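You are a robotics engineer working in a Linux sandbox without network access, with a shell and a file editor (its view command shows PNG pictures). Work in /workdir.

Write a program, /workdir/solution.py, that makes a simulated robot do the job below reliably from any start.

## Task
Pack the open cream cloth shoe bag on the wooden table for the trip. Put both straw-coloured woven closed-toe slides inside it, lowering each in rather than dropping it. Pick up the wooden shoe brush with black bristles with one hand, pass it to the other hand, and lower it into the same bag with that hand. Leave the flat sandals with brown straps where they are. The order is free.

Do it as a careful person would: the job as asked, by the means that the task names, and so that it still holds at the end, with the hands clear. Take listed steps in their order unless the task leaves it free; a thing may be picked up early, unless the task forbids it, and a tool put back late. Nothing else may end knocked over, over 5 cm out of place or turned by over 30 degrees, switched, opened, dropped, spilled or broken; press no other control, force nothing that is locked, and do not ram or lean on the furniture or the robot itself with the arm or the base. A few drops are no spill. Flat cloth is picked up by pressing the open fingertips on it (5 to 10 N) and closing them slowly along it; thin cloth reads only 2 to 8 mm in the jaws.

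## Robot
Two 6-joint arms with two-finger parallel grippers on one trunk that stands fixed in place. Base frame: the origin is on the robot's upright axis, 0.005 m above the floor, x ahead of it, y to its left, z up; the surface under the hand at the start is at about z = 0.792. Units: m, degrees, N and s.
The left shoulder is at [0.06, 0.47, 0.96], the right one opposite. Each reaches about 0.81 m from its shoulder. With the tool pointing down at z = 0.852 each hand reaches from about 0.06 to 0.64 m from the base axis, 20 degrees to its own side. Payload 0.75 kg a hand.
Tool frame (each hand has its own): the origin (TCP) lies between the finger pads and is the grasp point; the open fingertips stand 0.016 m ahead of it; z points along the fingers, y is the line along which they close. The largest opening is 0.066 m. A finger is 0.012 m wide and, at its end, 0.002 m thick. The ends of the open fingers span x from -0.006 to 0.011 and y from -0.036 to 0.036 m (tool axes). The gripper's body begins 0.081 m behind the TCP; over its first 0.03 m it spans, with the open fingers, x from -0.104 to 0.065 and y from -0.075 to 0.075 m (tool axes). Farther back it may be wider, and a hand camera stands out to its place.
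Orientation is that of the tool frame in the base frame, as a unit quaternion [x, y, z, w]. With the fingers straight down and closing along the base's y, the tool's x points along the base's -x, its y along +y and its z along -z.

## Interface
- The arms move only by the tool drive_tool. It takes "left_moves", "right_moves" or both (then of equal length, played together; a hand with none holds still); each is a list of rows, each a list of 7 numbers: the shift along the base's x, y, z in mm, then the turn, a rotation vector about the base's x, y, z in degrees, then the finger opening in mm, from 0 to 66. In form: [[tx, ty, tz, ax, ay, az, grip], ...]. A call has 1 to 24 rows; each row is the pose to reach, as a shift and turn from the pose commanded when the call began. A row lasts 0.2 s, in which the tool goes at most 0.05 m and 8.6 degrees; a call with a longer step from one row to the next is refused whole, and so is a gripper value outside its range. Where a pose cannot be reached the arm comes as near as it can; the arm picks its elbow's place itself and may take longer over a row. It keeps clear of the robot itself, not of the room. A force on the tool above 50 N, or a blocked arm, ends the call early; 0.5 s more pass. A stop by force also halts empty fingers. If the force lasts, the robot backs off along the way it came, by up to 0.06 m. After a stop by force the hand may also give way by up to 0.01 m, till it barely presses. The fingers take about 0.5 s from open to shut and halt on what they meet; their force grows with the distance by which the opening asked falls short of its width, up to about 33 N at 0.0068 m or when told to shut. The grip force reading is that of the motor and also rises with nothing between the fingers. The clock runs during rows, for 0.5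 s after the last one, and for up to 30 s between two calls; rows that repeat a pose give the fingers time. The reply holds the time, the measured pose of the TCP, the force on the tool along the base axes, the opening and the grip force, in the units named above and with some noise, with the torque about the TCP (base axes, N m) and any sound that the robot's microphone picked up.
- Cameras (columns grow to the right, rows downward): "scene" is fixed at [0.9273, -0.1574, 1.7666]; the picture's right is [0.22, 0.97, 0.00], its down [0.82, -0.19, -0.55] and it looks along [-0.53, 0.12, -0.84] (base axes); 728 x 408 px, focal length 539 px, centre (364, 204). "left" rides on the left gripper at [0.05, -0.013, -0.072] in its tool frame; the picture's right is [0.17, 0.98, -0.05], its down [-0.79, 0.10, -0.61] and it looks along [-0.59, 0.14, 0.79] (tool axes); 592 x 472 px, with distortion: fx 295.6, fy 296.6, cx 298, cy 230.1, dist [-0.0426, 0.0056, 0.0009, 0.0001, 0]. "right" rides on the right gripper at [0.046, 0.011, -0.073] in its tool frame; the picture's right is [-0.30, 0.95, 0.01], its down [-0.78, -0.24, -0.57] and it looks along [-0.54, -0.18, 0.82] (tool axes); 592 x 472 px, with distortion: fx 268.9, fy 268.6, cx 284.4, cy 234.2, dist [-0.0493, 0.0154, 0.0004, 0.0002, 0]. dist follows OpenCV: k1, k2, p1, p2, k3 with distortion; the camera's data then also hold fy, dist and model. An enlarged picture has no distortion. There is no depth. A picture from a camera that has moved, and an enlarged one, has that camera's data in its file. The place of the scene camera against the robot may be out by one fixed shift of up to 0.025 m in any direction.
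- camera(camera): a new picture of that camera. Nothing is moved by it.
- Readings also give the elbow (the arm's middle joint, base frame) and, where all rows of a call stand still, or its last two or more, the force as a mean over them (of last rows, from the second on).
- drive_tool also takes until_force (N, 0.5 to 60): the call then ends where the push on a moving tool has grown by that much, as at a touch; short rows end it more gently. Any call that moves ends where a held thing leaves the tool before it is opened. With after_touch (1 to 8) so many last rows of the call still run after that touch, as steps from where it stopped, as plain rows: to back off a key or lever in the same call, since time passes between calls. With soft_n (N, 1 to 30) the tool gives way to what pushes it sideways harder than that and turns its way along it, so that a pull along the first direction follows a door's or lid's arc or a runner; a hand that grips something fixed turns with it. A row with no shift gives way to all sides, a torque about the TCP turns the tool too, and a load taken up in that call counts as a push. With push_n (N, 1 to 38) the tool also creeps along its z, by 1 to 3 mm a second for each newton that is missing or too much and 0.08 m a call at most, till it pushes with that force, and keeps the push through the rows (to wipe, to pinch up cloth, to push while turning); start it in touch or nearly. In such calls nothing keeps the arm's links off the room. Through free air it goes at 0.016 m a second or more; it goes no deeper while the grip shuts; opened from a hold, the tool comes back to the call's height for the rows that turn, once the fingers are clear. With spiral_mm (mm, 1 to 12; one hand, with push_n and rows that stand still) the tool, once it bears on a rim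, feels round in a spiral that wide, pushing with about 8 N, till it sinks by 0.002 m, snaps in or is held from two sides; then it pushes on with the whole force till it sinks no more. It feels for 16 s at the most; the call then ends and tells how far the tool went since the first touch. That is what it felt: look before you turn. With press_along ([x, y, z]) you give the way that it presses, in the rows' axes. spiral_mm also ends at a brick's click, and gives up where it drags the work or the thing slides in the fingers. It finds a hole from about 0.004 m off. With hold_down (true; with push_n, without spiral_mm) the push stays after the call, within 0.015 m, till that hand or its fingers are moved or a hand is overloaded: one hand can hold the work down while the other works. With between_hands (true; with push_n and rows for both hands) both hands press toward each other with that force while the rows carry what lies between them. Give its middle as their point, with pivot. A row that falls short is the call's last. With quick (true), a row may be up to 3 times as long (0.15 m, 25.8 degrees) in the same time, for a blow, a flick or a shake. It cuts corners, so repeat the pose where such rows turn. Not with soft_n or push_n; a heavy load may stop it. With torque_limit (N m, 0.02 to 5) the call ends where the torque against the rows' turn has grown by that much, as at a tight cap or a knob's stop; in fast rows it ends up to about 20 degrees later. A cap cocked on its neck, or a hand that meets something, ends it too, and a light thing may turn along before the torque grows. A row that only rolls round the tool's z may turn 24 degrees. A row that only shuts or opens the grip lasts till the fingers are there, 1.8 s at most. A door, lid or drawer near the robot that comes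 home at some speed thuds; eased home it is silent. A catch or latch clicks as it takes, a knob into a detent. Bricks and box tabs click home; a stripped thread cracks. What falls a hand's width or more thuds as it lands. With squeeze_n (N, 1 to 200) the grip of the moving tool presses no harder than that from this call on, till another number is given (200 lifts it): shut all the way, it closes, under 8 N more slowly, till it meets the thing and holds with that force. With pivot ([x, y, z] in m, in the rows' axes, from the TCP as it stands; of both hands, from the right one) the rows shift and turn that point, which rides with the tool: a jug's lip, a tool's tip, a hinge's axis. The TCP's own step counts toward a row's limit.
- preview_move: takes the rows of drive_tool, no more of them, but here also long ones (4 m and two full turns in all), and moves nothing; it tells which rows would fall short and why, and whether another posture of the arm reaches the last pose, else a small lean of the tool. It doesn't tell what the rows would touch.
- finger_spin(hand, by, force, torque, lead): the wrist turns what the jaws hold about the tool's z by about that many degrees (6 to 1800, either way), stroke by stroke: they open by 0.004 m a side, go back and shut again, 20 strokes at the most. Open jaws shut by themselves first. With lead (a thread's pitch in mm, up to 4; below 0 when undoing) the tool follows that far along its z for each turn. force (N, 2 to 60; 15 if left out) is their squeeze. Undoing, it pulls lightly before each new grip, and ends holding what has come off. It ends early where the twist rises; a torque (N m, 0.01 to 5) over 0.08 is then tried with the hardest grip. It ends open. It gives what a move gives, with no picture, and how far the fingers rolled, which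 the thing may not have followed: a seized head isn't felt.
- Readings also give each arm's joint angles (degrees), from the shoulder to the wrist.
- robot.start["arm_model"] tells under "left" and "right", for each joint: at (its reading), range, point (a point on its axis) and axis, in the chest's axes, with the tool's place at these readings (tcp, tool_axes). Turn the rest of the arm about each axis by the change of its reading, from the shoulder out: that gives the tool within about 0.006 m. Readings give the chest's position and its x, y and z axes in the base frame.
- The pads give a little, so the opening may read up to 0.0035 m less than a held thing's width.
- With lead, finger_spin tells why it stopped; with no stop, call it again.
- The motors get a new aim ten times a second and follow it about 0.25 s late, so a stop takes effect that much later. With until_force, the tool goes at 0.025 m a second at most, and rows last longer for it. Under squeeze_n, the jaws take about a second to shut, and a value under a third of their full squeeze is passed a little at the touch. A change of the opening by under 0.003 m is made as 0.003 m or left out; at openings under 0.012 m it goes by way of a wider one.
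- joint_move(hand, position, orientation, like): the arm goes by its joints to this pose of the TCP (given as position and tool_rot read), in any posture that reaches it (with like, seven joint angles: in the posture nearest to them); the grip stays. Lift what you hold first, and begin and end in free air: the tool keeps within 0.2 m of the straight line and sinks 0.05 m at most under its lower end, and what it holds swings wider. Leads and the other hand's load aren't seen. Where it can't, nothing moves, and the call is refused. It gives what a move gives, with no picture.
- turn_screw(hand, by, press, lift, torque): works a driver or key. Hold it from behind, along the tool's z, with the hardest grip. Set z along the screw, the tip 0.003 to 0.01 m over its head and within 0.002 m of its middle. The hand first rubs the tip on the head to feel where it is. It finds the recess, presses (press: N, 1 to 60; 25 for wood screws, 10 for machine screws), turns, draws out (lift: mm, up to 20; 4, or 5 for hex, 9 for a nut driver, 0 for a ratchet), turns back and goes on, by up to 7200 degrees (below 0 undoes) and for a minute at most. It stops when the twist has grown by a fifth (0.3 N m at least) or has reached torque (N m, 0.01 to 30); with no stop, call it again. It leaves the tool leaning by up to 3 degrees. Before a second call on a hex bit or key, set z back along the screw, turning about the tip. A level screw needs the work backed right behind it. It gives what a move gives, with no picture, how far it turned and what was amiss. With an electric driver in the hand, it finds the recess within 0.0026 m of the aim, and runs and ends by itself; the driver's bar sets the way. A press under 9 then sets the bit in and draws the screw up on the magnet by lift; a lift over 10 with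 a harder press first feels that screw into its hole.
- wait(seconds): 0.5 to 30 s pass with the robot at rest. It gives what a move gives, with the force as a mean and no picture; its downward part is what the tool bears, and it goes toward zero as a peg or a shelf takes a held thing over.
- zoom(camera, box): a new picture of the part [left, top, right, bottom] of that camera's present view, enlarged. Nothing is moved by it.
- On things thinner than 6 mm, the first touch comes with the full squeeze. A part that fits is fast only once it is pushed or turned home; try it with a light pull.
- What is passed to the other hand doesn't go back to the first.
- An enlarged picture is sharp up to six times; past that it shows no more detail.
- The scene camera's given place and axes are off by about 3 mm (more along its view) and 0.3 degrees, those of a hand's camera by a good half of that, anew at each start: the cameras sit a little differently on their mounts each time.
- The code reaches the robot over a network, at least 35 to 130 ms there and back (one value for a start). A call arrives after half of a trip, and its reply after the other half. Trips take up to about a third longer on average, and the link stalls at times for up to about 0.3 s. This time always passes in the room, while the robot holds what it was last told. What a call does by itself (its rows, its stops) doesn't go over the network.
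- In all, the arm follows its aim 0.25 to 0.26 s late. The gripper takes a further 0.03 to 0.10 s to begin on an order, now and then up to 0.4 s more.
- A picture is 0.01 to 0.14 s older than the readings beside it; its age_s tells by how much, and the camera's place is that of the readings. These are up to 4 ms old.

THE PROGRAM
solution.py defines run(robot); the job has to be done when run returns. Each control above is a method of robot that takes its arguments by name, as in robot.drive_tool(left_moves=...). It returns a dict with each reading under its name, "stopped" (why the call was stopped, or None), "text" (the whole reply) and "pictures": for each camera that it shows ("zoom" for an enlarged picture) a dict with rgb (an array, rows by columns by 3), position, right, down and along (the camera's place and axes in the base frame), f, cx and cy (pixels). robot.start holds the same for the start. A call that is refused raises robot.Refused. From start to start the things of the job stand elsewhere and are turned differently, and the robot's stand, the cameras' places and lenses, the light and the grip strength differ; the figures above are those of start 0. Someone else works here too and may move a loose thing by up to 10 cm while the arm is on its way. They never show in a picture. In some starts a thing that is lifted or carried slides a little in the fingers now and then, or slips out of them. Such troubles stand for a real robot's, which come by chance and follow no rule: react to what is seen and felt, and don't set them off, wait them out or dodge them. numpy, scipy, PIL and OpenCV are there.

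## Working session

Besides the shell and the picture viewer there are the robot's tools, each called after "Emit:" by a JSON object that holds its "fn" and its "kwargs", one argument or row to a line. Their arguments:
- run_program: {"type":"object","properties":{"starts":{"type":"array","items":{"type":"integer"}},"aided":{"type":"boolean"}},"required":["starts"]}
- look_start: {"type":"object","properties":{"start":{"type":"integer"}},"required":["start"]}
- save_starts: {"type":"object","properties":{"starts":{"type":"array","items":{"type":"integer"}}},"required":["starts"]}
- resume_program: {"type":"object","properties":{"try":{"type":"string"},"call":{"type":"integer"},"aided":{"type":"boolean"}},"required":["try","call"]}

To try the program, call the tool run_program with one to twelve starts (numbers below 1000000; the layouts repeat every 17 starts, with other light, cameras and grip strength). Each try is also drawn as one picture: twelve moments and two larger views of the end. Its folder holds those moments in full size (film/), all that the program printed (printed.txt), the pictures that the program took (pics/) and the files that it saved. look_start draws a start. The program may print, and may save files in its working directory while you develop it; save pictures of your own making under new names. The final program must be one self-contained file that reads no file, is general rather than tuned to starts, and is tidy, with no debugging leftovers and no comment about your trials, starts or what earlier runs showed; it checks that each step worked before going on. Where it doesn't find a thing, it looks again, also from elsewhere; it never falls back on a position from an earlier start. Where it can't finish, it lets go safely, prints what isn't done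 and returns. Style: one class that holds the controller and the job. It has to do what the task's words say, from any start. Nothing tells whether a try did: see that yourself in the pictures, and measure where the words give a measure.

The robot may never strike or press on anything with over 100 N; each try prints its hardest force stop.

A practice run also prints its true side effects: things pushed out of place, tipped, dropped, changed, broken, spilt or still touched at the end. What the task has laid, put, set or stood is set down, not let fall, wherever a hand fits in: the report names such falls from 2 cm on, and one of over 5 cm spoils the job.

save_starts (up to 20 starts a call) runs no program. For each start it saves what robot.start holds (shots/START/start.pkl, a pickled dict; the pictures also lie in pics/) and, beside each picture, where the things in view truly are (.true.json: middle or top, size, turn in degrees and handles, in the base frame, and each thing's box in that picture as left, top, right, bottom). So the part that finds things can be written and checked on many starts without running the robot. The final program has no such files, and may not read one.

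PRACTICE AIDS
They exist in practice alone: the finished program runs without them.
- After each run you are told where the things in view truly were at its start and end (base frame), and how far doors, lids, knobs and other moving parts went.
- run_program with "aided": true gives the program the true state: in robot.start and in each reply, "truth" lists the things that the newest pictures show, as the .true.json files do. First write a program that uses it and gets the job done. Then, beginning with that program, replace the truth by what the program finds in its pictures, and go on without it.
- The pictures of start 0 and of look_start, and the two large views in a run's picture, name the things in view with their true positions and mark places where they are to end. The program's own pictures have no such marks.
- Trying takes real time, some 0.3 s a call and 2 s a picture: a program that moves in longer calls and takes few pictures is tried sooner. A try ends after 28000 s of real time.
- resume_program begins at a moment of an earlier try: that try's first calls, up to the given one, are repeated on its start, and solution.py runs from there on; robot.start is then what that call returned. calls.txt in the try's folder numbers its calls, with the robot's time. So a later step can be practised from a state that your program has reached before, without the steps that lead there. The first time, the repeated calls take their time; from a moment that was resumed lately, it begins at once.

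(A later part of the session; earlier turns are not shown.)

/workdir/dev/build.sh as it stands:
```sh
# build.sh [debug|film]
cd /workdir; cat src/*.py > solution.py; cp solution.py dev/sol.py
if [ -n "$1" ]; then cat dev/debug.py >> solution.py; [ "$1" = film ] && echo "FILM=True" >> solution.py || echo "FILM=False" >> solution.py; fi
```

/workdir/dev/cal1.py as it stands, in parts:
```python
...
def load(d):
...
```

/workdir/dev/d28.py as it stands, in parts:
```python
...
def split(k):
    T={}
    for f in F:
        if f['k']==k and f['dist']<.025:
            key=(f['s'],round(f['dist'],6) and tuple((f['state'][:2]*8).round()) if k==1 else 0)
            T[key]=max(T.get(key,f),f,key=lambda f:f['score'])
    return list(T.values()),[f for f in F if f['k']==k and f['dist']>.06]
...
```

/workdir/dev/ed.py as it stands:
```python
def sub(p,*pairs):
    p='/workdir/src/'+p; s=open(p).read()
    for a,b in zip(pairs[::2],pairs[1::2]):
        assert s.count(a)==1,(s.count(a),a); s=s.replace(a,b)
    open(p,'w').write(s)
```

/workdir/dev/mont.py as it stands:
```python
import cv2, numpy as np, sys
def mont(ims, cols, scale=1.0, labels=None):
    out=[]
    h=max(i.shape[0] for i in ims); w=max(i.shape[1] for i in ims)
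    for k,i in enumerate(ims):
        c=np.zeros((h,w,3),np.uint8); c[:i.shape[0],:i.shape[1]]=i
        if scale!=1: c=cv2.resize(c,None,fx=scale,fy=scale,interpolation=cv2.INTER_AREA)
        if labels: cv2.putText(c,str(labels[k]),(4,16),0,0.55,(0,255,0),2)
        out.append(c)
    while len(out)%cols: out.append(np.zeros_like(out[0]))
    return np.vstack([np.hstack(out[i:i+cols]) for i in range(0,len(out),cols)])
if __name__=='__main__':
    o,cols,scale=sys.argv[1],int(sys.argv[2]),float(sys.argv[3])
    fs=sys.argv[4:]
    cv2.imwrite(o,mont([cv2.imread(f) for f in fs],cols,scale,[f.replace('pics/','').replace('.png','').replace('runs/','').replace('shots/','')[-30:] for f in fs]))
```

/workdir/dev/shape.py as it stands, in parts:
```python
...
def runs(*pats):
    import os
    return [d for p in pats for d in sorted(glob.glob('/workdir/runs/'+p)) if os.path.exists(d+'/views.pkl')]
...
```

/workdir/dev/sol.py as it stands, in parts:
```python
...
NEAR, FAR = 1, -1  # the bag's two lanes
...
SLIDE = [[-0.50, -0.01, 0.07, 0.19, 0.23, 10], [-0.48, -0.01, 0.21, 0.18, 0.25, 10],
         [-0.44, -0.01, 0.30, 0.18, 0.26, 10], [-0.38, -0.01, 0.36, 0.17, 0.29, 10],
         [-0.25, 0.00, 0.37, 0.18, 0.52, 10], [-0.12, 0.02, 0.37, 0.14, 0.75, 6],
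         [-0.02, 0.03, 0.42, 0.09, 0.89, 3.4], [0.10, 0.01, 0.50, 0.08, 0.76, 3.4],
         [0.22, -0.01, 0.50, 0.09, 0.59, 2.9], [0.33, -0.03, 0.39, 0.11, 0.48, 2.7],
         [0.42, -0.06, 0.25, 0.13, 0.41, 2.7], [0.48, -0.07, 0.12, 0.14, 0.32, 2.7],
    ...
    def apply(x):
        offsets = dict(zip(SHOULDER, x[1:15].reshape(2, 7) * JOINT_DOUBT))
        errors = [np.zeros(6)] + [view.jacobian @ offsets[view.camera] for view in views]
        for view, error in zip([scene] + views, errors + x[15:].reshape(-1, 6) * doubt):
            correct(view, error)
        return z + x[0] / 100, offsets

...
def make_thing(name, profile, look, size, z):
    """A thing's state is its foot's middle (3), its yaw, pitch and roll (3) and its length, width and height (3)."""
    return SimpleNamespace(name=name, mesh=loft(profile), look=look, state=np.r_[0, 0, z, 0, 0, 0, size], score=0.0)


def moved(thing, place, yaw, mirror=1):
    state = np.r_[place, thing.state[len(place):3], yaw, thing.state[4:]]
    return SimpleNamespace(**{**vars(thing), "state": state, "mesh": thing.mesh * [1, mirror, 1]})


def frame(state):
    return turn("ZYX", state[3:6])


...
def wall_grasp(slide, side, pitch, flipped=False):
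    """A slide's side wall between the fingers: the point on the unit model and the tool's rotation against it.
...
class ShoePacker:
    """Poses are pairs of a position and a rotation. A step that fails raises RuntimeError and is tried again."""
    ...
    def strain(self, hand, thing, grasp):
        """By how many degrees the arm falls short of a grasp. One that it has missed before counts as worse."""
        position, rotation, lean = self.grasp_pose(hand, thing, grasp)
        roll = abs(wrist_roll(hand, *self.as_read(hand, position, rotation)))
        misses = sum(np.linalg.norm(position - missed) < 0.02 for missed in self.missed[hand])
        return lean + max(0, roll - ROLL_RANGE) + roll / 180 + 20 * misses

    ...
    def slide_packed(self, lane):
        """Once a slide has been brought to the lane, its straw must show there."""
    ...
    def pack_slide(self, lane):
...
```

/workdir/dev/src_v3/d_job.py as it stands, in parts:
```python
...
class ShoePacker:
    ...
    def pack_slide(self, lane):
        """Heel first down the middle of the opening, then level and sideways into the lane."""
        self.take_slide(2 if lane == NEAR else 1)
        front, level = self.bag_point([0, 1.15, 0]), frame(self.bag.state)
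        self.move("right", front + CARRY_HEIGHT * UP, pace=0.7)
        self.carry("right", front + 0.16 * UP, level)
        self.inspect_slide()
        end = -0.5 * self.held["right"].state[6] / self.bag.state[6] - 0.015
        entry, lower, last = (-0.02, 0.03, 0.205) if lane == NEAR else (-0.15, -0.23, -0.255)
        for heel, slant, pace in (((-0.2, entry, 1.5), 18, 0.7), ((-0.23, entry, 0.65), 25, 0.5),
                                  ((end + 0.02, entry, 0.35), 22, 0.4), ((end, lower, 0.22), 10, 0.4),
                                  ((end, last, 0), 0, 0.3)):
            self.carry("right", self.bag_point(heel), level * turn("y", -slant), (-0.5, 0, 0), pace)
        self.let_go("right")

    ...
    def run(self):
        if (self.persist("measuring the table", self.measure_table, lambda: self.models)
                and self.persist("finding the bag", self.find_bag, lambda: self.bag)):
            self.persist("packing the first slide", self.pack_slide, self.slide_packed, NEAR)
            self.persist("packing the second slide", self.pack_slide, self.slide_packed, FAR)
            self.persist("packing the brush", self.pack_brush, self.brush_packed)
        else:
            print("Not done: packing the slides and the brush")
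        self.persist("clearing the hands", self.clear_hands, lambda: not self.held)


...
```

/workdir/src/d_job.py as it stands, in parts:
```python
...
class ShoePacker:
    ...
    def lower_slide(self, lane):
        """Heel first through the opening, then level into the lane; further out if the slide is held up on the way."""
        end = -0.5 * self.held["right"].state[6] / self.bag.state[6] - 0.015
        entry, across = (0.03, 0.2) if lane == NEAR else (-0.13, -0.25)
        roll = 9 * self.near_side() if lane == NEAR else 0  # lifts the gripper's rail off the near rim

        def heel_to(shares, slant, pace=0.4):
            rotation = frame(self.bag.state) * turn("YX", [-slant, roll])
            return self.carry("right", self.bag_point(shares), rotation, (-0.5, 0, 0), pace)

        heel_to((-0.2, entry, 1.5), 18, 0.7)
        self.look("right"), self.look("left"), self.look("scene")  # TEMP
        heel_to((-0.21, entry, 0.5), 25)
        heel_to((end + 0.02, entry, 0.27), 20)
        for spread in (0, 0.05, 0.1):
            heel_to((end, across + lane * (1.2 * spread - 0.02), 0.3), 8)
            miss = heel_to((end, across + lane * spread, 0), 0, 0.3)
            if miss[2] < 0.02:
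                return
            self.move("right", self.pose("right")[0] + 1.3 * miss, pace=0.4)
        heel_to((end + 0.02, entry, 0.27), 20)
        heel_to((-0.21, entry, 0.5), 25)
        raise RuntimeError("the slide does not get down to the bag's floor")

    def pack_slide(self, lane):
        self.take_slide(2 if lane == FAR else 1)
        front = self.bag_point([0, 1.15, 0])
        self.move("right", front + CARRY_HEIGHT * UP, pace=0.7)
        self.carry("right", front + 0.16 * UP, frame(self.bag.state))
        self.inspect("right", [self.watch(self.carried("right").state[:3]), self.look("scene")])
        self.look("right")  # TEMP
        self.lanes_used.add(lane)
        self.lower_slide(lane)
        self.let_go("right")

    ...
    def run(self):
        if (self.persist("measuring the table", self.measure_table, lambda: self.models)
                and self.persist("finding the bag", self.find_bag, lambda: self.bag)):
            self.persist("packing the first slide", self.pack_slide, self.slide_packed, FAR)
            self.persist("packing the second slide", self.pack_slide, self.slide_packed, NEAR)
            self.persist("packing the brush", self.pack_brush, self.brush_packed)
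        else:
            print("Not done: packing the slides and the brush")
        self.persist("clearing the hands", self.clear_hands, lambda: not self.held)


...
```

View /tmp/a.jpg

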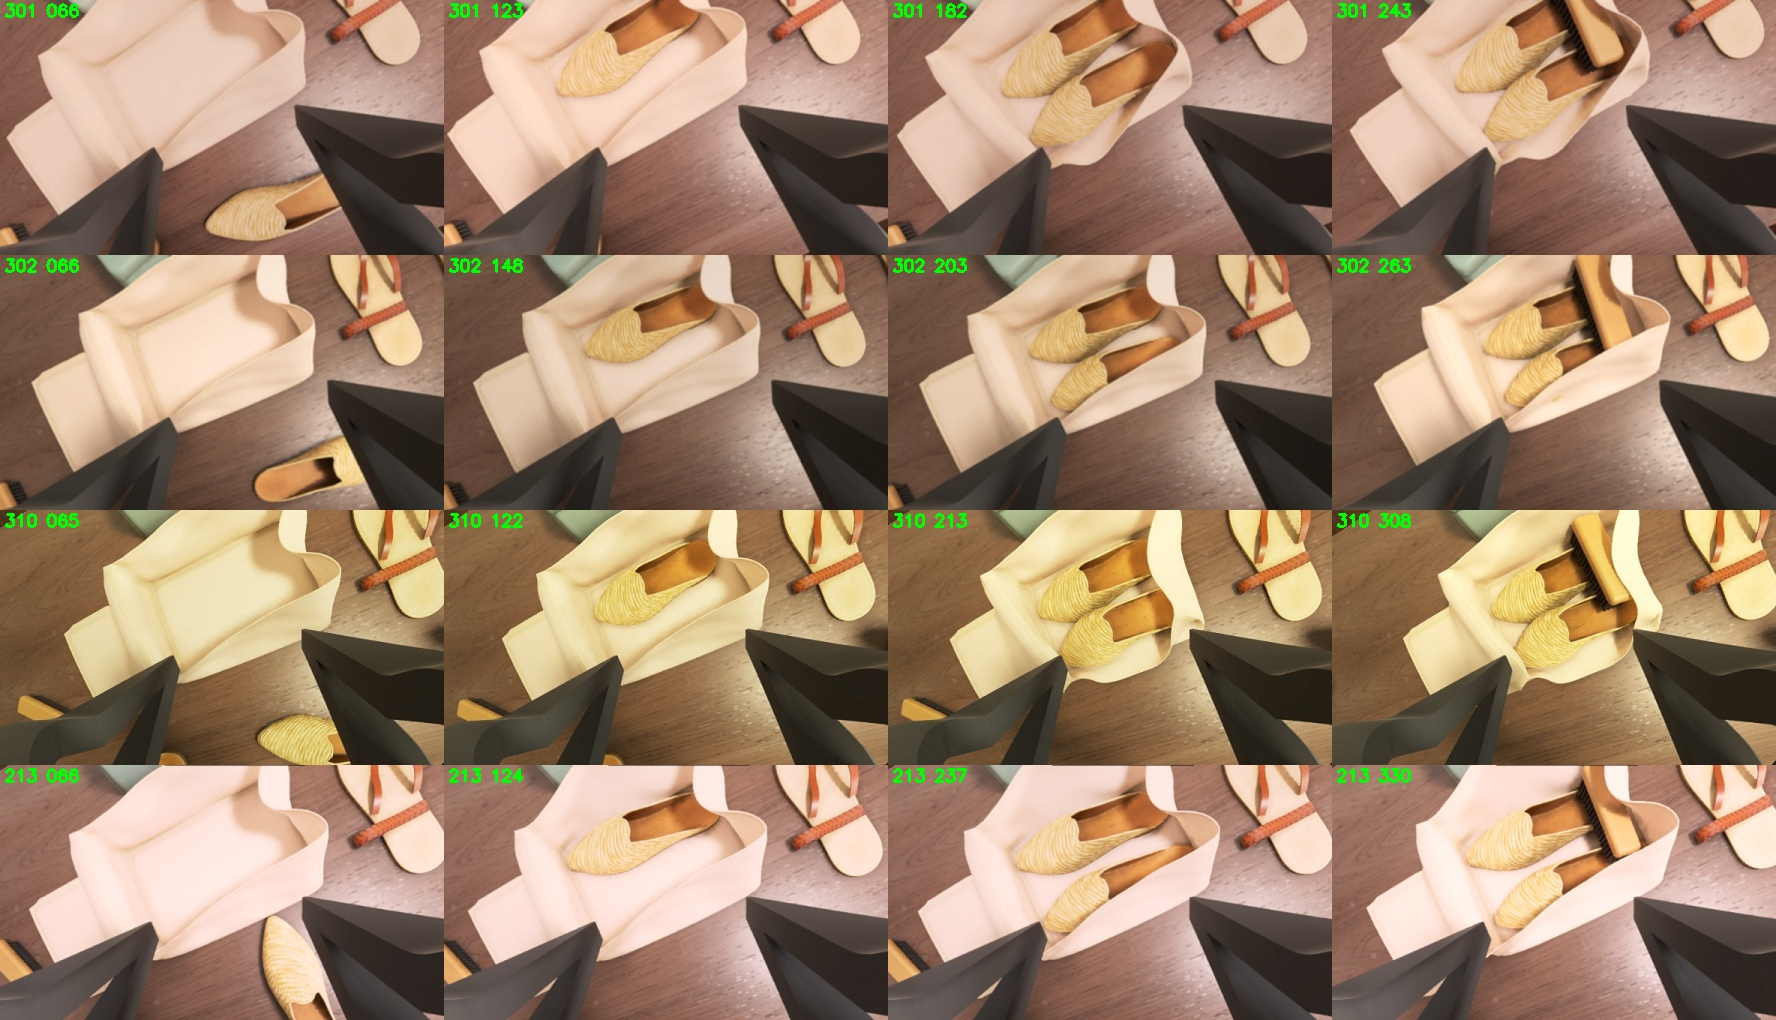

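```bash
cd /workdir/dev && cat > x3.py <<'E'
def body(self):
    self.lanes_used.add(FAR); self.pack_slide(NEAR); self.slide_packed(NEAR)
E
python3 exp.py 047_start310 x3.py film; grep -n "" ../runs/047_start310/calls.txt | sed -n '130,140p' | cut -c1-100;  python3 tr.py 047_start310 128 140 m | cut -c1-500; python3 tr.py 047_start301 96 104 m | cut -c1-400
```

```text
130:130 285.8 s drive_tool
131:131 287.2 s drive_tool
132:132 289.0 s drive_tool
133:133 291.8 s drive_tool
134:134 293.7 s drive_tool
135:135 298.9 s drive_tool
136:136 301.2 s drive_tool
137:137 303.6 s drive_tool
138:138 303.7 s camera
139:139 305.9 s drive_tool
140:140 306.0 s camera

#128 l t 282.1 [0.3099 -0.0103 0.9808] F [-12.4 26.0 -11.8] gap 0.0096 q [63 41 0 43 -2 95 159] -> slide[0.347 0.0 0.965 89 0 -12] s1.00 
carry left [0.35  0.    0.844] . . 0.6 
#129 l t 284.5 [0.32 -0.0063 0.8657] F [-8.5 11.9 -0.6] gap 0.0096 q [59 49 0 50 7 86 155] -> slide[0.353 0.003 0.843 91 -0 -0] s1.00 
carry left [0.35  0.    0.819] . . 0.3 
#130 l t 285.8 [0.3154 -0.0073 0.8412] F [1.3 0.0 1.1] gap 0.0096 q [59 50 0 53 8 83 154] -> slide[0.348 0.001 0.818 90 -0 0] s1.00 
carry left [0.35  0.    0.812] . . 0.3 
#131 l t 287.2 [0.3152 -0.0088 0.8379] F [-3.7 6.1 2.5] gap 0.0096 q [59 51 0 53 8 82 154] -> slide[0.348 -0.001 0.815 90 0 0] s1.00 
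let_go left 
#132 l t 289.0 [0.3152 -0.0088 0.8378] F [2.6 -3.6 0.5] gap 0.0296 q [59 51 0 53 8 82 154] 
#133 l t 291.8 [0.3292 -0.01 0.9256] F [0.2 -1.9 -6.9] gap 0.0296 q [58 46 0 44 8 92 154] 
#134 l t 293.7 [0.3334 -0.013 1.0034] F [14.0 -19.8 2.3] gap 0.0296 q [58 40 0 41 8 93 154] 
#135 l t 298.9 [0.2192 0.2399 1.1384] F [7.6 -12.6 7.8] gap 0.0657 q [53 -10 0 86 3 110 45] 
#136 l t 301.2 [0.2597 0.4253 1.1409] F [9.6 -2.7 8.2] gap 0.0657 q [12 -26 0 99 0 108 3] 
search slide 1 
#137 l t 303.6 [0.2203 0.2365 1.124] F [-5.2 10.2 -6.8] gap 0.0657 q [56 -12 0 90 -1 104 46] 
#138 cam l right [0.345 0.005 0.836]92/0 
#139 l t 305.9 [0.3805 0.2019 1.123] F [-13.3 10.4 -10.7] gap 0.0657 q [40 15 0 57 -1 109 31] 

#96 l t 218.0 [0.2528 0.4205 1.133] F [9.5 -4.9 7.2] gap 0.0659 q [18 -29 0 103 -4 105 1] 
slide_packed -1 
#97 r t 223.4 [0.4495 -0.2746 1.1156] F [-14.1 -9.8 -9.9] gap 0.0659 q [36 5 0 77 -20 83 -100] 
#98 r t 226.2 [0.5047 -0.2326 1.1089] F [-16.8 -13.3 -10.1] gap 0.0659 q [38 16 0 66 -27 80 -132] 
#99 cam r left w[0.685 -0.216 0.832]94/0 
#100 r t 231.8 [0.3156 -0.3786 1.1312] F [12.8 6.9 8.6] gap 0.0659 q [26 -18 0 95 -8 99 -23] 
#101 r t 234.6 [0.2591 -0.4198 1.137] F [10.6 4.3 7.4] gap 0.0659 q [18 -26 0 100 -4 108 5] 
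colour_in_bag . . . . 0.9 50 -> 0.1737401 
colour_in_bag . . . . 0.3 70 -> 0.39037445 
clear_hands 
slide_packed 1 -> False 
pack_slide 1 
take_slide 1 
search slide 1 
#103 l t 237.2 [0.218 0.2448 1.1176] F [-4.8 10.6 -9.0] gap 0.0659 q [57 -12 0 93 -2 104 40] 
```

Emit:
{"fn": "resume_program", "kwargs": {
  "try": "047_start310",
  "call": 136,
  "aided": true
}}

```text
start 310: the program ran to its end; ended at 409 s after 60 calls; force stops 0; side effects: shoe brush lies mostly off the cloth; picture: runs/048_start310/film.png
truly, at the start (base frame, m): left woven slide middle [0.361, -0.293, 0.836], turned 75.0 degrees; shoe bag middle [0.67, -0.12, 0.841]; right woven slide middle [0.386, 0.129, 0.836], turned 97.0 degrees; shoe brush middle [0.61, 0.278, 0.827], turned -133.0 degrees; lid middle [0.529, 0.497, 1.029], turned 43.0 degrees
truly, at the end (base frame, m): left woven slide middle [0.717, -0.205, 0.837], turned 92.0 degrees; shoe bag middle [0.67, -0.12, 0.837]; right woven slide middle [0.618, -0.209, 0.841], turned 88.0 degrees; shoe brush middle [0.61, 0.278, 0.827], turned -133.0 degrees; lid middle [0.443, -0.572, 0.958], turned -112.0 degrees; lid middle [0.529, 0.497, 1.029], turned 43.0 degrees; deodorant can middle [0.443, -0.572, 0.887], turned -112.0 degrees; water bottle middle [0.529, 0.497, 0.918], turned 43.0 degrees
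truly, parts that move: wash case lid turns from 0 (shut) to 110 (open) degrees: -0 at the start, -0 to -0 on the way, -0 at the end
```

```bash
cd /workdir/dev && ls ../runs/048_start310/f*.jpg | wc -l; python3 fp.py 048_start310:0,1,2,3,4,5,6,7; python3 tr.py 048_start310 25 60 | cut -c1-200
```

```text
8
-> slide[0.423 -0.206 0.977 89 -0 0] s0.96 
#27 cam l right [0.42 -0.203 1.006]88/9 
inspect right . 
follow -> slide[0.417 -0.202 0.983 88 0 9] s0.80 
lower_slide 1 
carry right [ 0.661 -0.269  0.962] . . 0.7 
#33 cam l right [0.658 -0.159 1.025]91/22 
FILM 33 [('shoe bag' [0.67 -0.12 0.841] None)] -> slide[0.672 -0.151 1.013 90 -19 -20] s0.80 
carry right [ 0.661 -0.272  0.863] . . 0.4 
#38 cam l right [0.654 -0.162 0.941]89/20 
FILM 38 [('shoe bag' [0.67 -0.12 0.841] None)] -> slide[0.665 -0.152 0.929 88 -25 -8] s0.80 
carry right [ 0.66  -0.339  0.841] . . 0.4 
#40 cam l right [0.655 -0.223 0.904]90/15 
FILM 40 [('shoe bag' [0.67 -0.12 0.841] None)] -> slide[0.663 -0.213 0.89 89 -20 -3] s0.80 
carry right [ 0.628 -0.345  0.844] . . 0.4 
#42 cam l right [0.622 -0.213 0.876]91/6 
FILM 42 [('shoe bag' [0.669 -0.12 0.841] None)] -> slide[0.626 -0.208 0.859 90 -8 2] s0.80 
carry right [ 0.624 -0.345  0.814] . . 0.3 
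#44 cam l left w[0.717 -0.204 0.837]92/0 right [0.623 -0.21 0.847]89/3 
FILM 44 [('shoe bag' [0.672 -0.12 0.838] None)] -> slide[0.629 -0.21 0.828 89 -1 1] s0.80 
let_go right 
#46 cam l left w[0.717 -0.205 0.837]92/0 right [0.618 -0.209 0.841]88/5 
FILM 46 [('shoe bag' [0.671 -0.12 0.837] None)] 
FILM 48 [('shoe bag' [0.67 -0.12 0.837] None)] 
FILM 50 [('shoe bag' [0.67 -0.12 0.837] None)] 
slide_packed 1 
colour_in_bag . . . . 0.9 50 -> 0.13136038 
colour_in_bag . . . . 0.3 70 -> 0.5360441 
maxrss 223 Traceback (most recent call last):
  File "/workdir/dev/fp.py", line 8, in <module>
    T=open(d+'/trace.txt').read(); bag=np.array(eval(re.search(r'-> bag(\[[^\]]*\])',T)[1]))
                                                     ~~~~~~~~~~~~~~~~~~~~~~~~~~~~~~~~~~^^^
TypeError: 'NoneType' object is not subscriptable
```

View /tmp/a.jpg

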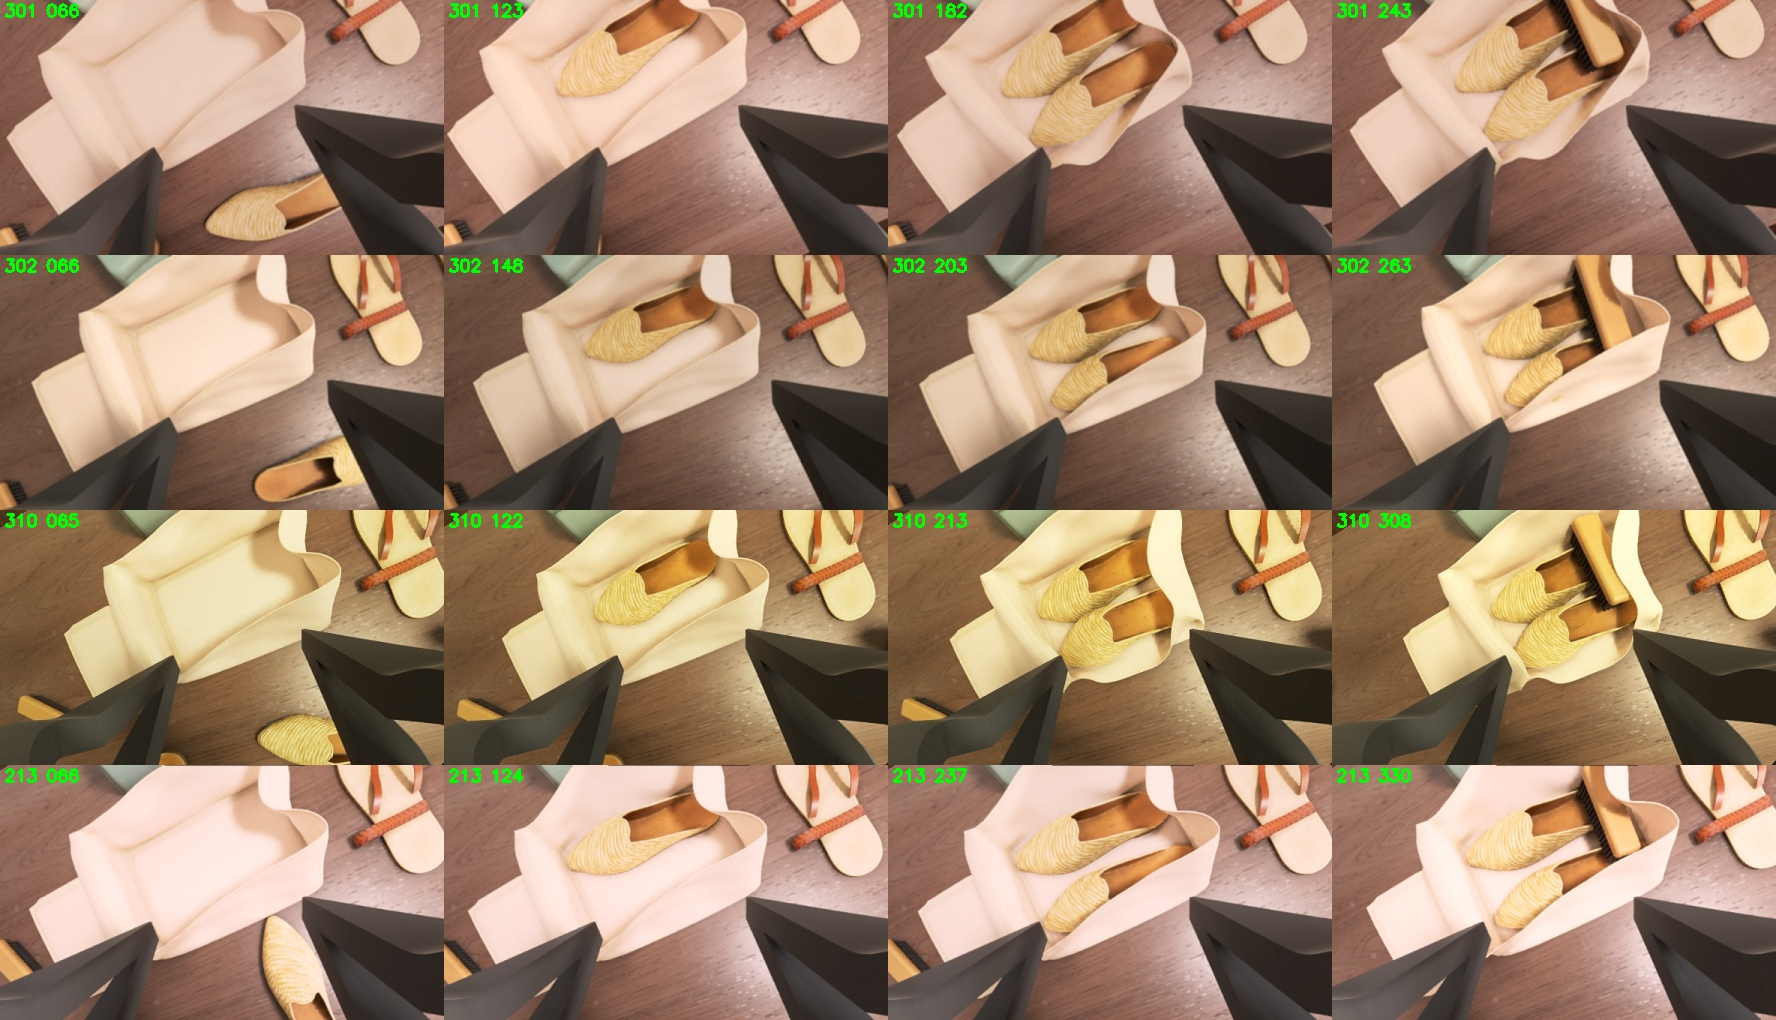

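```bash
cd /workdir/dev && sed -i "s|T=open(d+'/trace.txt').read(); bag=.*|bag=pickle.load(open(d+'/views.pkl','rb'))['bag']|" fp.py && python3 fp.py 048_start310:0,1,2,3,4,5,6,7
```

```text
(no output)
```

View /tmp/a.jpg

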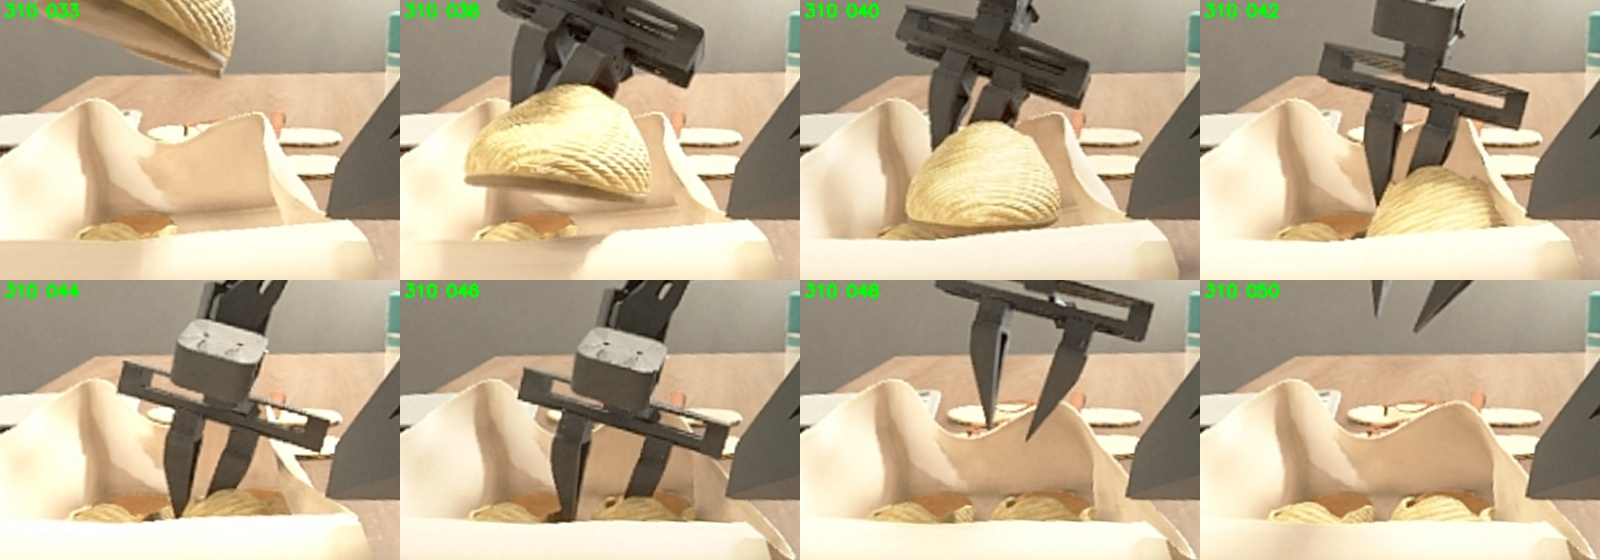

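```bash
cd /workdir/dev && cat > d35.py <<'E'
from shape import *
import re,sys
O=[]
for d in runs(*sys.argv[1:]):
    R=pickle.load(open(d+'/views.pkl','rb')); V=R['views']; b=R['bag']
    if not V[0].T or 'shoe bag' not in V[0].T: continue
    b0=np.array(V[0].T['shoe bag']['centre']); T=V[-1].T; b1=np.array(T['shoe bag']['centre']); F=frame(b).inv()
    rel=lambda p:F.apply(np.array(p)-b0)
    first=None
    for v in V:
        t=v.T.get('left woven slide')
        if t and abs(rel(t['centre'])[1])<.09 and t['centre'][2]<b0[2]+.01 and not v.held: first=t; break
    if first is None: continue
    s=T['right woven slide']
    O.append((1000*(b1-b0)[2],f"{d.split('/')[-1][1:].replace('_start',':')} L{int(d.split('start')[1])%17} w{b[7]*1000:.0f} fit{1000*rel(b[:3])[1]:.0f} 1st {1000*rel(first['centre'])[1]:.0f}/{first['yaw']-b[3]:.0f}>{1000*rel(T['left woven slide']['centre'])[1]:.0f} 2nd {1000*rel(s['centre'])[1]:.0f}/{s['yaw']-b[3]:.0f} t{s['tilt']} sw{1000*s['size'][1]:.0f} bag {(1000*F.apply(b1-b0)).round().astype(int)}"))
for o in sorted(O): print(o[1])
E
python3 d35.py '034*' '035*' '037*' '040*' '047*'
```

```text
47:310 L4 w214 fit-0 1st -45/5>-43 2nd 52/3 t5 sw97 bag [-6  4 -8]
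35:157 L4 w212 fit2 1st -58/-0>-57 2nd 41/-1 t1 sw97 bag [-6  4 -6]
37:302 L13 w184 fit0 1st -42/-1>-42 2nd 39/-1 t1 sw77 bag [-4  4 -5]
47:301 L12 w209 fit1 1st -45/2>-45 2nd 45/0 t1 sw89 bag [-4  3 -5]
34:142 L6 w207 fit5 1st 38/3>41 2nd -45/-3 t0 sw93 bag [-9 -2 -4]
34:153 L0 w207 fit6 1st -50/1>-49 2nd 51/1 t1 sw95 bag [-2  8 -4]
40:313 L7 w190 fit10 1st -43/0>-43 2nd 43/3 t5 sw87 bag [-4  1 -4]
34:143 L7 w190 fit2 1st -47/-4>-49 2nd 39/0 t0 sw87 bag [ 0  1 -2]
34:148 L12 w210 fit-4 1st -53/-3>-47 2nd 52/2 t0 sw89 bag [-5  8 -2]
34:211 L7 w191 fit3 1st -47/-6>-46 2nd 43/-1 t0 sw87 bag [ 1  5 -2]
47:213 L9 w206 fit-3 1st -61/-5>-60 2nd 45/-2 t0 sw86 bag [-2 -2 -2]
34:150 L14 w208 fit-1 1st -54/-5>-53 2nd 48/-1 t0 sw98 bag [-1 -2 -1]
35:142 L6 w208 fit2 1st 47/2>50 2nd -39/-2 t0 sw93 bag [-2  1 -1]
35:154 L1 w191 fit5 1st -51/-3>-50 2nd 37/-1 t0 sw81 bag [-1  3 -1]
35:156 L3 w210 fit10 1st -52/-1>-51 2nd 46/2 t0 sw87 bag [ 0 11 -1]
47:302 L13 w184 fit1 1st -44/0>-43 2nd 39/-2 t0 sw77 bag [-3  1 -1]
34:149 L13 w186 fit-0 1st -44/0>-43 2nd 38/0 t0 sw77 bag [-3  0  0]
34:151 L15 w202 fit-0 1st -50/-0>-49 2nd 45/-0 t0 sw89 bag [-3 -1  0]
34:152 L16 w210 fit-3 1st 40/-1>41 2nd -54/-5 t0 sw89 bag [1 2 0]
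35:152 L16 w210 fit-4 1st 42/-3>42 2nd -52/-3 t0 sw89 bag [0 4 0]
35:153 L0 w207 fit7 1st -49/2>-42 2nd 52/3 t5 sw95 bag [ 0 -1  0]
35:155 L2 w186 fit5 1st -44/3>-42 2nd 45/2 t6 sw87 bag [ 0 -3  0]
35:215 L11 w210 fit7 1st 57/0>59 2nd -33/-1 t0 sw95 bag [1 3 0]
37:301 L12 w208 fit1 1st -47/1>-47 2nd 47/-1 t0 sw89 bag [-1  1  0]
37:305 L16 w210 fit-4 1st 44/-2>49 2nd -38/-5 t0 sw89 bag [ 0 10  0]
40:309 L3 w210 fit2 1st -52/-0>-52 2nd 45/-0 t0 sw87 bag [2 1 0]
47:143 L7 w190 fit3 1st -43/-1>-48 2nd 42/2 t0 sw87 bag [ 0 -3  0]
47:149 L13 w186 fit-0 1st -42/0>-41 2nd 39/0 t0 sw77 bag [-2  1  0]
```

```bash
cd /workdir/dev && cp -r ../src src_v6a && python3 - <<'E'
from ed import sub
sub('d_job.py','''        entry, across = (0.03, 0.2) if lane == NEAR else (-0.13, -0.25)
''','''        entry, levelled, across = (0, 0.04, 0.23) if lane == NEAR else (-0.15, -0.23, -0.26)
''','''            heel_to((end, across + lane * (1.2 * spread - 0.02), 0.3), 8)
''','''            heel_to((end, levelled + lane * 1.2 * spread, 0.3), 8)
            if lane == NEAR:
                heel_to((end, levelled, 0.08), 0)
''','''2 if lane == FAR else 1''','''2 if lane == NEAR else 1''',
'''first slide", self.pack_slide, self.slide_packed, FAR)''','''first slide", self.pack_slide, self.slide_packed, NEAR)''',
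'''second slide", self.pack_slide, self.slide_packed, NEAR)''','''second slide", self.pack_slide, self.slide_packed, FAR)''')
E
sh build.sh film
```

```text
(no output)
```

Emit:
{"fn": "run_program", "kwargs": {
  "starts": [310,301,161],
  "aided": true
}}

```text
start 310: the program ran to its end; ended at 612 s after 298 calls; force stops 1, the hardest at 50 N; side effects: none; picture: runs/049_start310/film.png
truly, at the start (base frame, m): left woven slide middle [0.361, -0.293, 0.836], turned 75.0 degrees; shoe bag middle [0.67, -0.12, 0.841]; right woven slide middle [0.386, 0.129, 0.836], turned 97.0 degrees; shoe brush middle [0.61, 0.278, 0.827], turned -133.0 degrees; lid middle [0.529, 0.497, 1.029], turned 43.0 degrees
truly, at the end (base frame, m): left woven slide middle [0.618, -0.208, 0.837], turned 90.0 degrees; shoe bag middle [0.668, -0.119, 0.841]; right woven slide middle [0.721, -0.205, 0.837], turned 91.0 degrees; shoe brush middle [0.691, -0.294, 0.85], turned -180.0 degrees; lid middle [0.443, -0.572, 0.958], turned -112.0 degrees; lid middle [0.529, 0.497, 1.029], turned 43.0 degrees; deodorant can middle [0.443, -0.572, 0.887], turned -112.0 degrees; water bottle middle [0.529, 0.497, 0.918], turned 43.0 degrees
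truly, parts that move: wash case lid turns from 0 (shut) to 110 (open) degrees: -0 at the start, -0 to -0 on the way, -0 at the end
While packing the second slide: the slide is no longer where it was

start 301: the program ran to its end; ended at 513 s after 246 calls; force stops 3, the hardest at 50 N; side effects: none; picture: runs/049_start301/film.png
truly, at the start (base frame, m): left woven slide middle [0.378, -0.248, 0.832], turned 84.0 degrees; shoe bag middle [0.637, -0.119, 0.834]; right woven slide middle [0.337, 0.09, 0.832], turned 140.0 degrees; shoe brush middle [0.549, 0.322, 0.821], turned 89.0 degrees
truly, at the end (base frame, m): left woven slide middle [0.594, -0.222, 0.832], turned 91.0 degrees; shoe bag middle [0.636, -0.121, 0.834]; right woven slide middle [0.685, -0.215, 0.832], turned 94.0 degrees; shoe brush middle [0.661, -0.312, 0.845], turned 0.0 degrees
truly, parts that move: wash case lid turns from 0 (shut) to 110 (open) degrees: -0 at the start, -0 to -0 on the way, -0 at the end

start 161: the program ran to its end; ended at 649 s after 307 calls; force stops 0; side effects: none; picture: runs/049_start161/film.png
truly, at the start (base frame, m): left woven slide middle [0.431, -0.422, 0.837], turned -78.0 degrees; shoe bag middle [0.724, -0.155, 0.841]; right woven slide middle [0.44, -0.124, 0.837], turned -103.0 degrees; shoe brush middle [0.597, 0.23, 0.827], turned 59.0 degrees; trinket box lid middle [0.607, 0.481, 0.889], turned 159.0 degrees; trinket box middle [0.607, 0.481, 0.84], turned 159.0 degrees; lid middle [0.535, -0.642, 1.03], turned -130.0 degrees
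truly, at the end (base frame, m): left woven slide middle [0.663, -0.251, 0.837], turned 100.0 degrees; shoe bag middle [0.694, -0.164, 0.838]; right woven slide middle [0.755, -0.25, 0.837], turned 93.0 degrees; shoe brush middle [0.728, -0.342, 0.85], turned -13.0 degrees; lid middle [0.535, -0.642, 1.03], turned -130.0 degrees; trinket box lid middle [0.607, 0.481, 0.889], turned 159.0 degrees; water bottle middle [0.535, -0.642, 0.919], turned -130.0 degrees
truly, parts that move: wash case lid turns from 0 (shut) to 110 (open) degrees: -0 at the start, -0 to -0 on the way, -0 at the end
```

```bash
cd /workdir/dev && python3 fp.py 049_start310:3,4,5,8,11,12,13,16 049_start161:3,4,5,8,11,12,13,16; grep FILM ../runs/049_start161/trace.txt | cut -c1-60 | tr '\n' ' '; python3 tr.py 049_start310 100 230 | grep -B3 -A3 -i "stop " | cut -c1-300;  python3 tr.py 049_start161 76 190 | grep -v FILM| cut -c1-200
```

```text
FILM 88 [('shoe bag', [0.724, -0.155, 0.841], None)] FILM 93 [('shoe bag', [0.724, -0.155, 0.841], None)] FILM 95 [('shoe bag', [0.725, -0.155, 0.841], None)] FILM 97 [('shoe bag', [0.725, -0.155, 0.842], None)] FILM 99 [('shoe bag', [0.725, -0.155, 0.841], None)] FILM 101 [('shoe bag', [0.701, -0.159, 0.841], None)] FILM 103 [('shoe bag', [0.7, -0.16, 0.841], None)] FILM 105 [('shoe bag', [0.7, -0.159, 0.841], None)] FILM 107 [('shoe bag', [0.7, -0.159, 0.841], None)] FILM 176 [('shoe bag', [0.7, -0.159, 0.841], None)] FILM 181 [('shoe bag', [0.7, -0.159, 0.841], None)] FILM 183 [('shoe bag', [0.7, -0.16, 0.841], None)] FILM 185 [('shoe bag', [0.7, -0.16, 0.842], None)] FILM 187 [('shoe bag', [0.691, -0.162, 0.842], None)] FILM 189 [('shoe bag', [0.693, -0.163, 0.84], None)] FILM 191 [('shoe bag', [0.693, -0.163, 0.84], None)] FILM 193 [('shoe bag', [0.693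, -0.163, 0.84], None)] FILM 284 [('shoe bag', [0.693, -0.163, 0.84], None)] FILM 286 [('shoe bag', [0.693, -0.163, 0.84], None)] FILM 288 [('shoe bag', [0.693, -0.163, 0.84], None)] FILM 290 [('shoe bag', [0.694, -0.164, 0.838], None)] FILM 292 [('shoe bag', [0.694, -0.164, 0.838], None)] FILM 294 [('shoe bag', [0.694, -0.164, 0.838], None)] FILM 296 [('shoe bag', [0.694, -0.164, 0.838], None)] follow -> slide[0.437 0.043 0.813 96 0 0] s1.00 
follow -> slide[0.437 0.044 0.813 96 0 0] s1.00 
close_on right 
#160 r t 338.1 [0.4566 0.0318 0.8341] F [-11.5 -15.6 -2.5] gap 0.0078 q [51 56 0 45 2 61 -47] STOP row 6 (right hand): the force on the tool passed its limit 
]] | stops so far: 1 the hardest at 50 N | stopped in row 6 (right hand): the force on the tool passed its limit at 50 N (the readings are from after the stop); the commanded pose is now the measured one 
carry right [ 0.425 -0.205  0.973] . -> slide[0.423 -0.202 0.973 89 -0 -0] s1.00 
#166 cam l right [0.419 -0.205 1.006]91/11 

carry right [ 0.479 -0.275  0.969] . -> slide[0.479 -0.281 0.966 94 1 2] s1.00 
#82 cam l left w[0.484 -0.276 0.999]94/10 
inspect right . 
follow -> slide[0.478 -0.283 0.967 91 2 6] s0.68 
lower_slide 1 
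carry right [ 0.729 -0.314  0.957] . . 0.7 
#88 cam l left w[0.712 -0.195 1.029]100/39 
carry right [ 0.729 -0.317  0.858] . . 0.4 
#93 cam l left w[0.707 -0.195 0.966]99/36 
carry right [ 0.735 -0.386  0.836] . . 0.4 
#95 cam l left w[0.711 -0.258 0.924]98/29 
carry right [ 0.727 -0.393  0.839] . . 0.4 
#97 cam l left w[0.703 -0.252 0.899]99/20 
carry right [ 0.727 -0.393  0.817] . . 0.4 
#99 cam l left w[0.703 -0.252 0.857]98/18 
carry right [ 0.686 -0.397  0.809] . . 0.3 
#101 cam l left w[0.669 -0.25 0.842]98/7 
let_go right 
#103 cam l left w[0.673 -0.249 0.837]98/0 
clear_hands 
slide_packed 1 
find_bag 
search bag -> bag[0.695 -0.254 0.809 91 0 0] s0.56 
colour_in_bag . . . . 0.9 50 -> 0.124876395 
colour_in_bag . . . . 0.3 70 -> 0.49487093 
clear_hands 
slide_packed -1 -> False 
pack_slide -1 
take_slide 1 
search slide 1 -> slide[0.436 -0.127 0.809 256 0 0] s0.93 
pick right 
follow -> slide[0.438 -0.126 0.809 257 0 0] s1.00 
follow -> slide[0.438 -0.124 0.809 257 0 0] s1.00 
follow -> slide[0.439 -0.123 0.809 257 0 0] s0.96 
close_on right 
carry right [ 0.446 -0.262  0.969] . -> slide[0.445 -0.268 0.969 92 3 5] s0.96 
#170 cam l right [0.45 -0.259 1.001]89/14 
inspect right . 
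follow -> slide[0.438 -0.264 0.973 88 3 10] s0.65 
lower_slide -1 
carry right [ 0.729 -0.313  0.96 ] . . 0.7 
#176 cam l right [0.724 -0.195 1.03]95/39 
carry right [ 0.729 -0.316  0.859] . . 0.4 
#181 cam l right [0.716 -0.193 0.964]94/36 
carry right [ 0.731 -0.389  0.836] . . 0.4 
#183 cam l right [0.721 -0.258 0.925]94/29 
carry right [ 0.748 -0.394  0.839] . . 0.4 
#185 cam l right [0.733 -0.25 0.899]94/26 
carry right [ 0.755 -0.394  0.809] . . 0.3 
#187 cam l left w[0.663 -0.252 0.837]99/0 right [0.741 -0.251 0.855]92/28 
let_go right 
#189 cam l right [0.752 -0.251 0.842]93/7 
```

View /tmp/a.jpg

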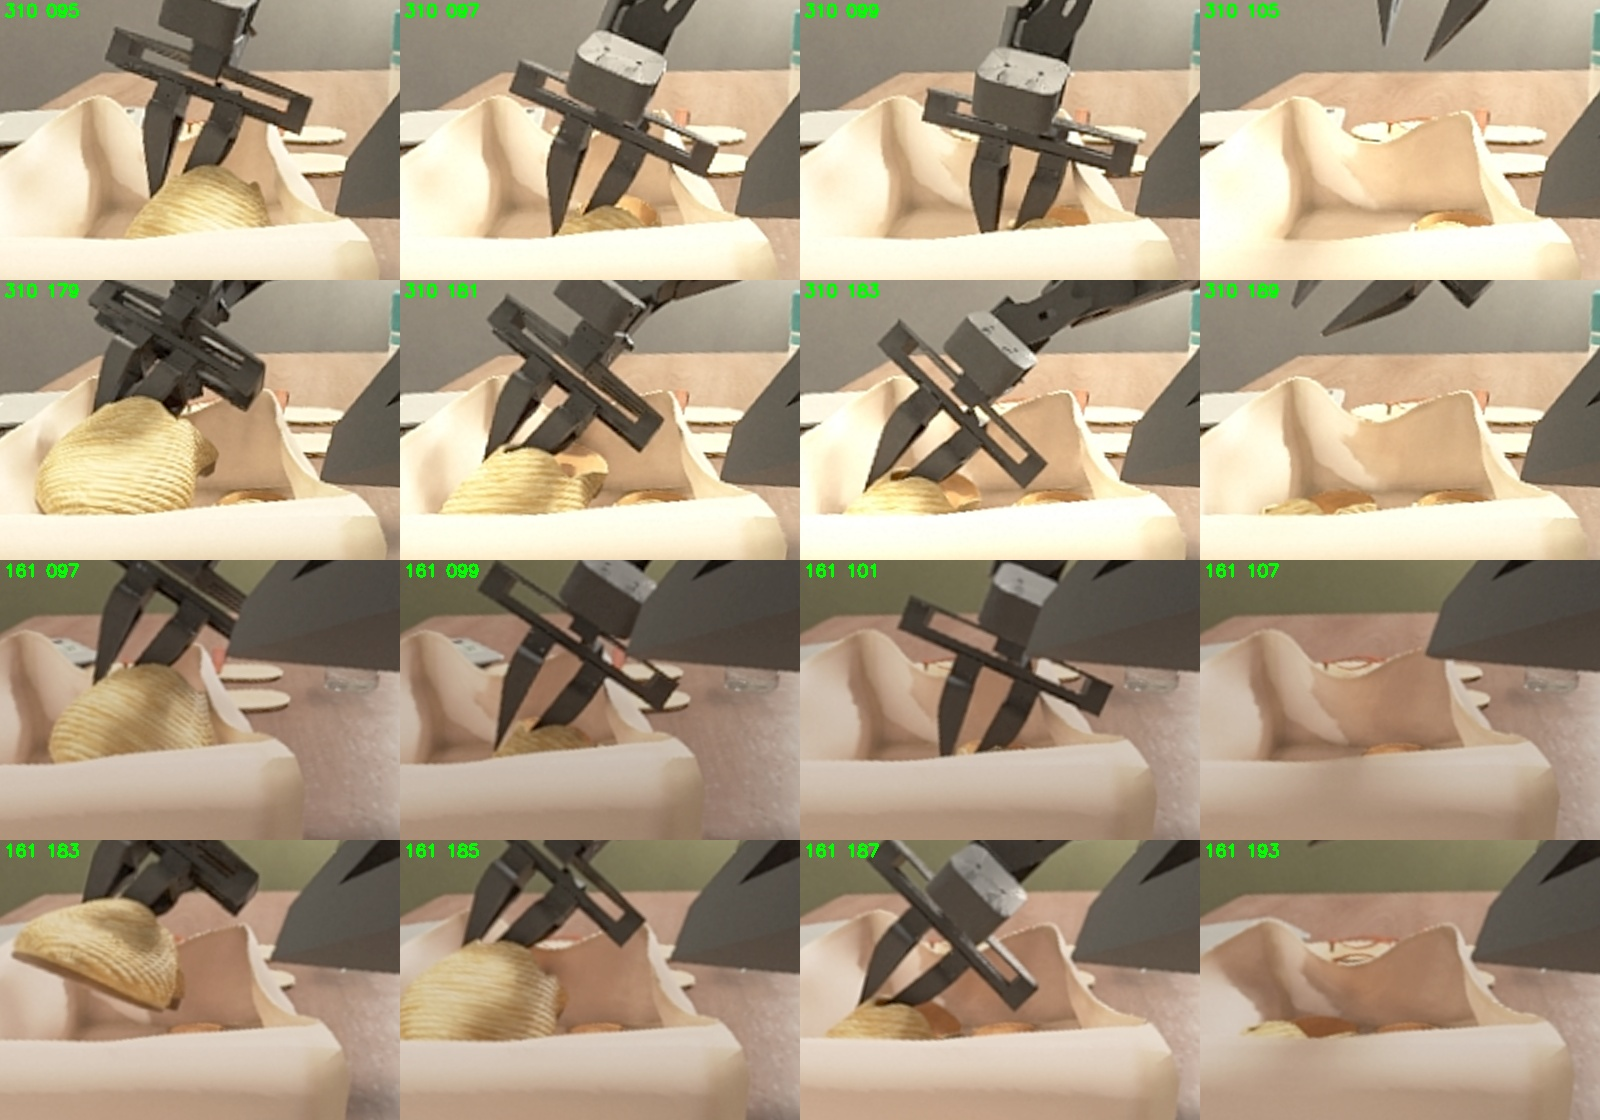

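```bash
cd /workdir/dev && cat > d36.py <<'E'
from sol import *
import json,glob,pickle
for s in range(17):
    st=pickle.load(open(f'../shots/{s}/start.pkl','rb')); T=json.load(open(glob.glob(f'../shots/{s}/pics/*scene*.true.json')[0])); T=T if isinstance(T,list) else T.get('things',T)
    j=ShoePacker(SimpleNamespace(start=st)); out=[]
    for t in sorted(T,key=lambda t:t['name']):
        if 'woven' not in t['name']: continue
        z=t['foot_top_z'][0]; sl=moved(make_thing('slide',SLIDE,straw,np.multiply((.27,.092,.064),z/.8),z),t['centre'][:2],t['yaw'],1 if t['name'][0]=='l' else -1); o=[]
        for r in (.585,.565,.555):
            j.reach=r; o.append(min((round(j.strain('right',sl,wall_grasp(sl,-1,p))+abs(p-12)/4),p) for p in (0,6,12,18)))
        out.append(f"{t['name'][0]} {o}")
    print(s,*out)
E
python3 d36.py
```

```text
0 l [(1, 12), (1, 12), (1, 12)] r [(11, 6), (17, 6), (20, 12)]
1 l [(1, 12), (1, 12), (1, 12)] r [(5, 6), (11, 6), (14, 6)]
2 l [(1, 12), (1, 12), (1, 12)] r [(18, 18), (25, 18), (30, 18)]
3 l [(1, 12), (1, 12), (1, 12)] r [(55, 12), (55, 12), (55, 12)]
4 l [(0, 12), (0, 12), (0, 12)] r [(15, 18), (22, 18), (25, 18)]
5 l [(1, 12), (1, 12), (1, 12)] r [(9, 18), (16, 18), (19, 18)]
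6 l [(1, 12), (1, 12), (1, 12)] r [(0, 12), (0, 12), (0, 12)]
7 l [(1, 12), (1, 12), (1, 12)] r [(23, 18), (32, 18), (35, 12)]
8 l [(1, 12), (1, 12), (1, 12)] r [(1, 12), (1, 12), (2, 6)]
9 l [(0, 12), (0, 12), (0, 12)] r [(56, 12), (56, 12), (56, 12)]
10 l [(1, 12), (1, 12), (1, 12)] r [(56, 12), (56, 12), (56, 12)]
11 l [(1, 12), (1, 12), (1, 12)] r [(1, 12), (1, 12), (1, 12)]
12 l [(0, 12), (0, 12), (0, 12)] r [(9, 12), (15, 12), (18, 12)]
13 l [(1, 12), (1, 12), (1, 12)] r [(9, 12), (11, 6), (11, 6)]
14 l [(1, 12), (1, 12), (1, 12)] r [(38, 0), (45, 0), (48, 0)]
15 l [(1, 12), (1, 12), (1, 12)] r [(11, 0), (19, 0), (22, 0)]
16 l [(0, 12), (0, 12), (0, 12)] r [(0, 12), (0, 12), (0, 12)]
```

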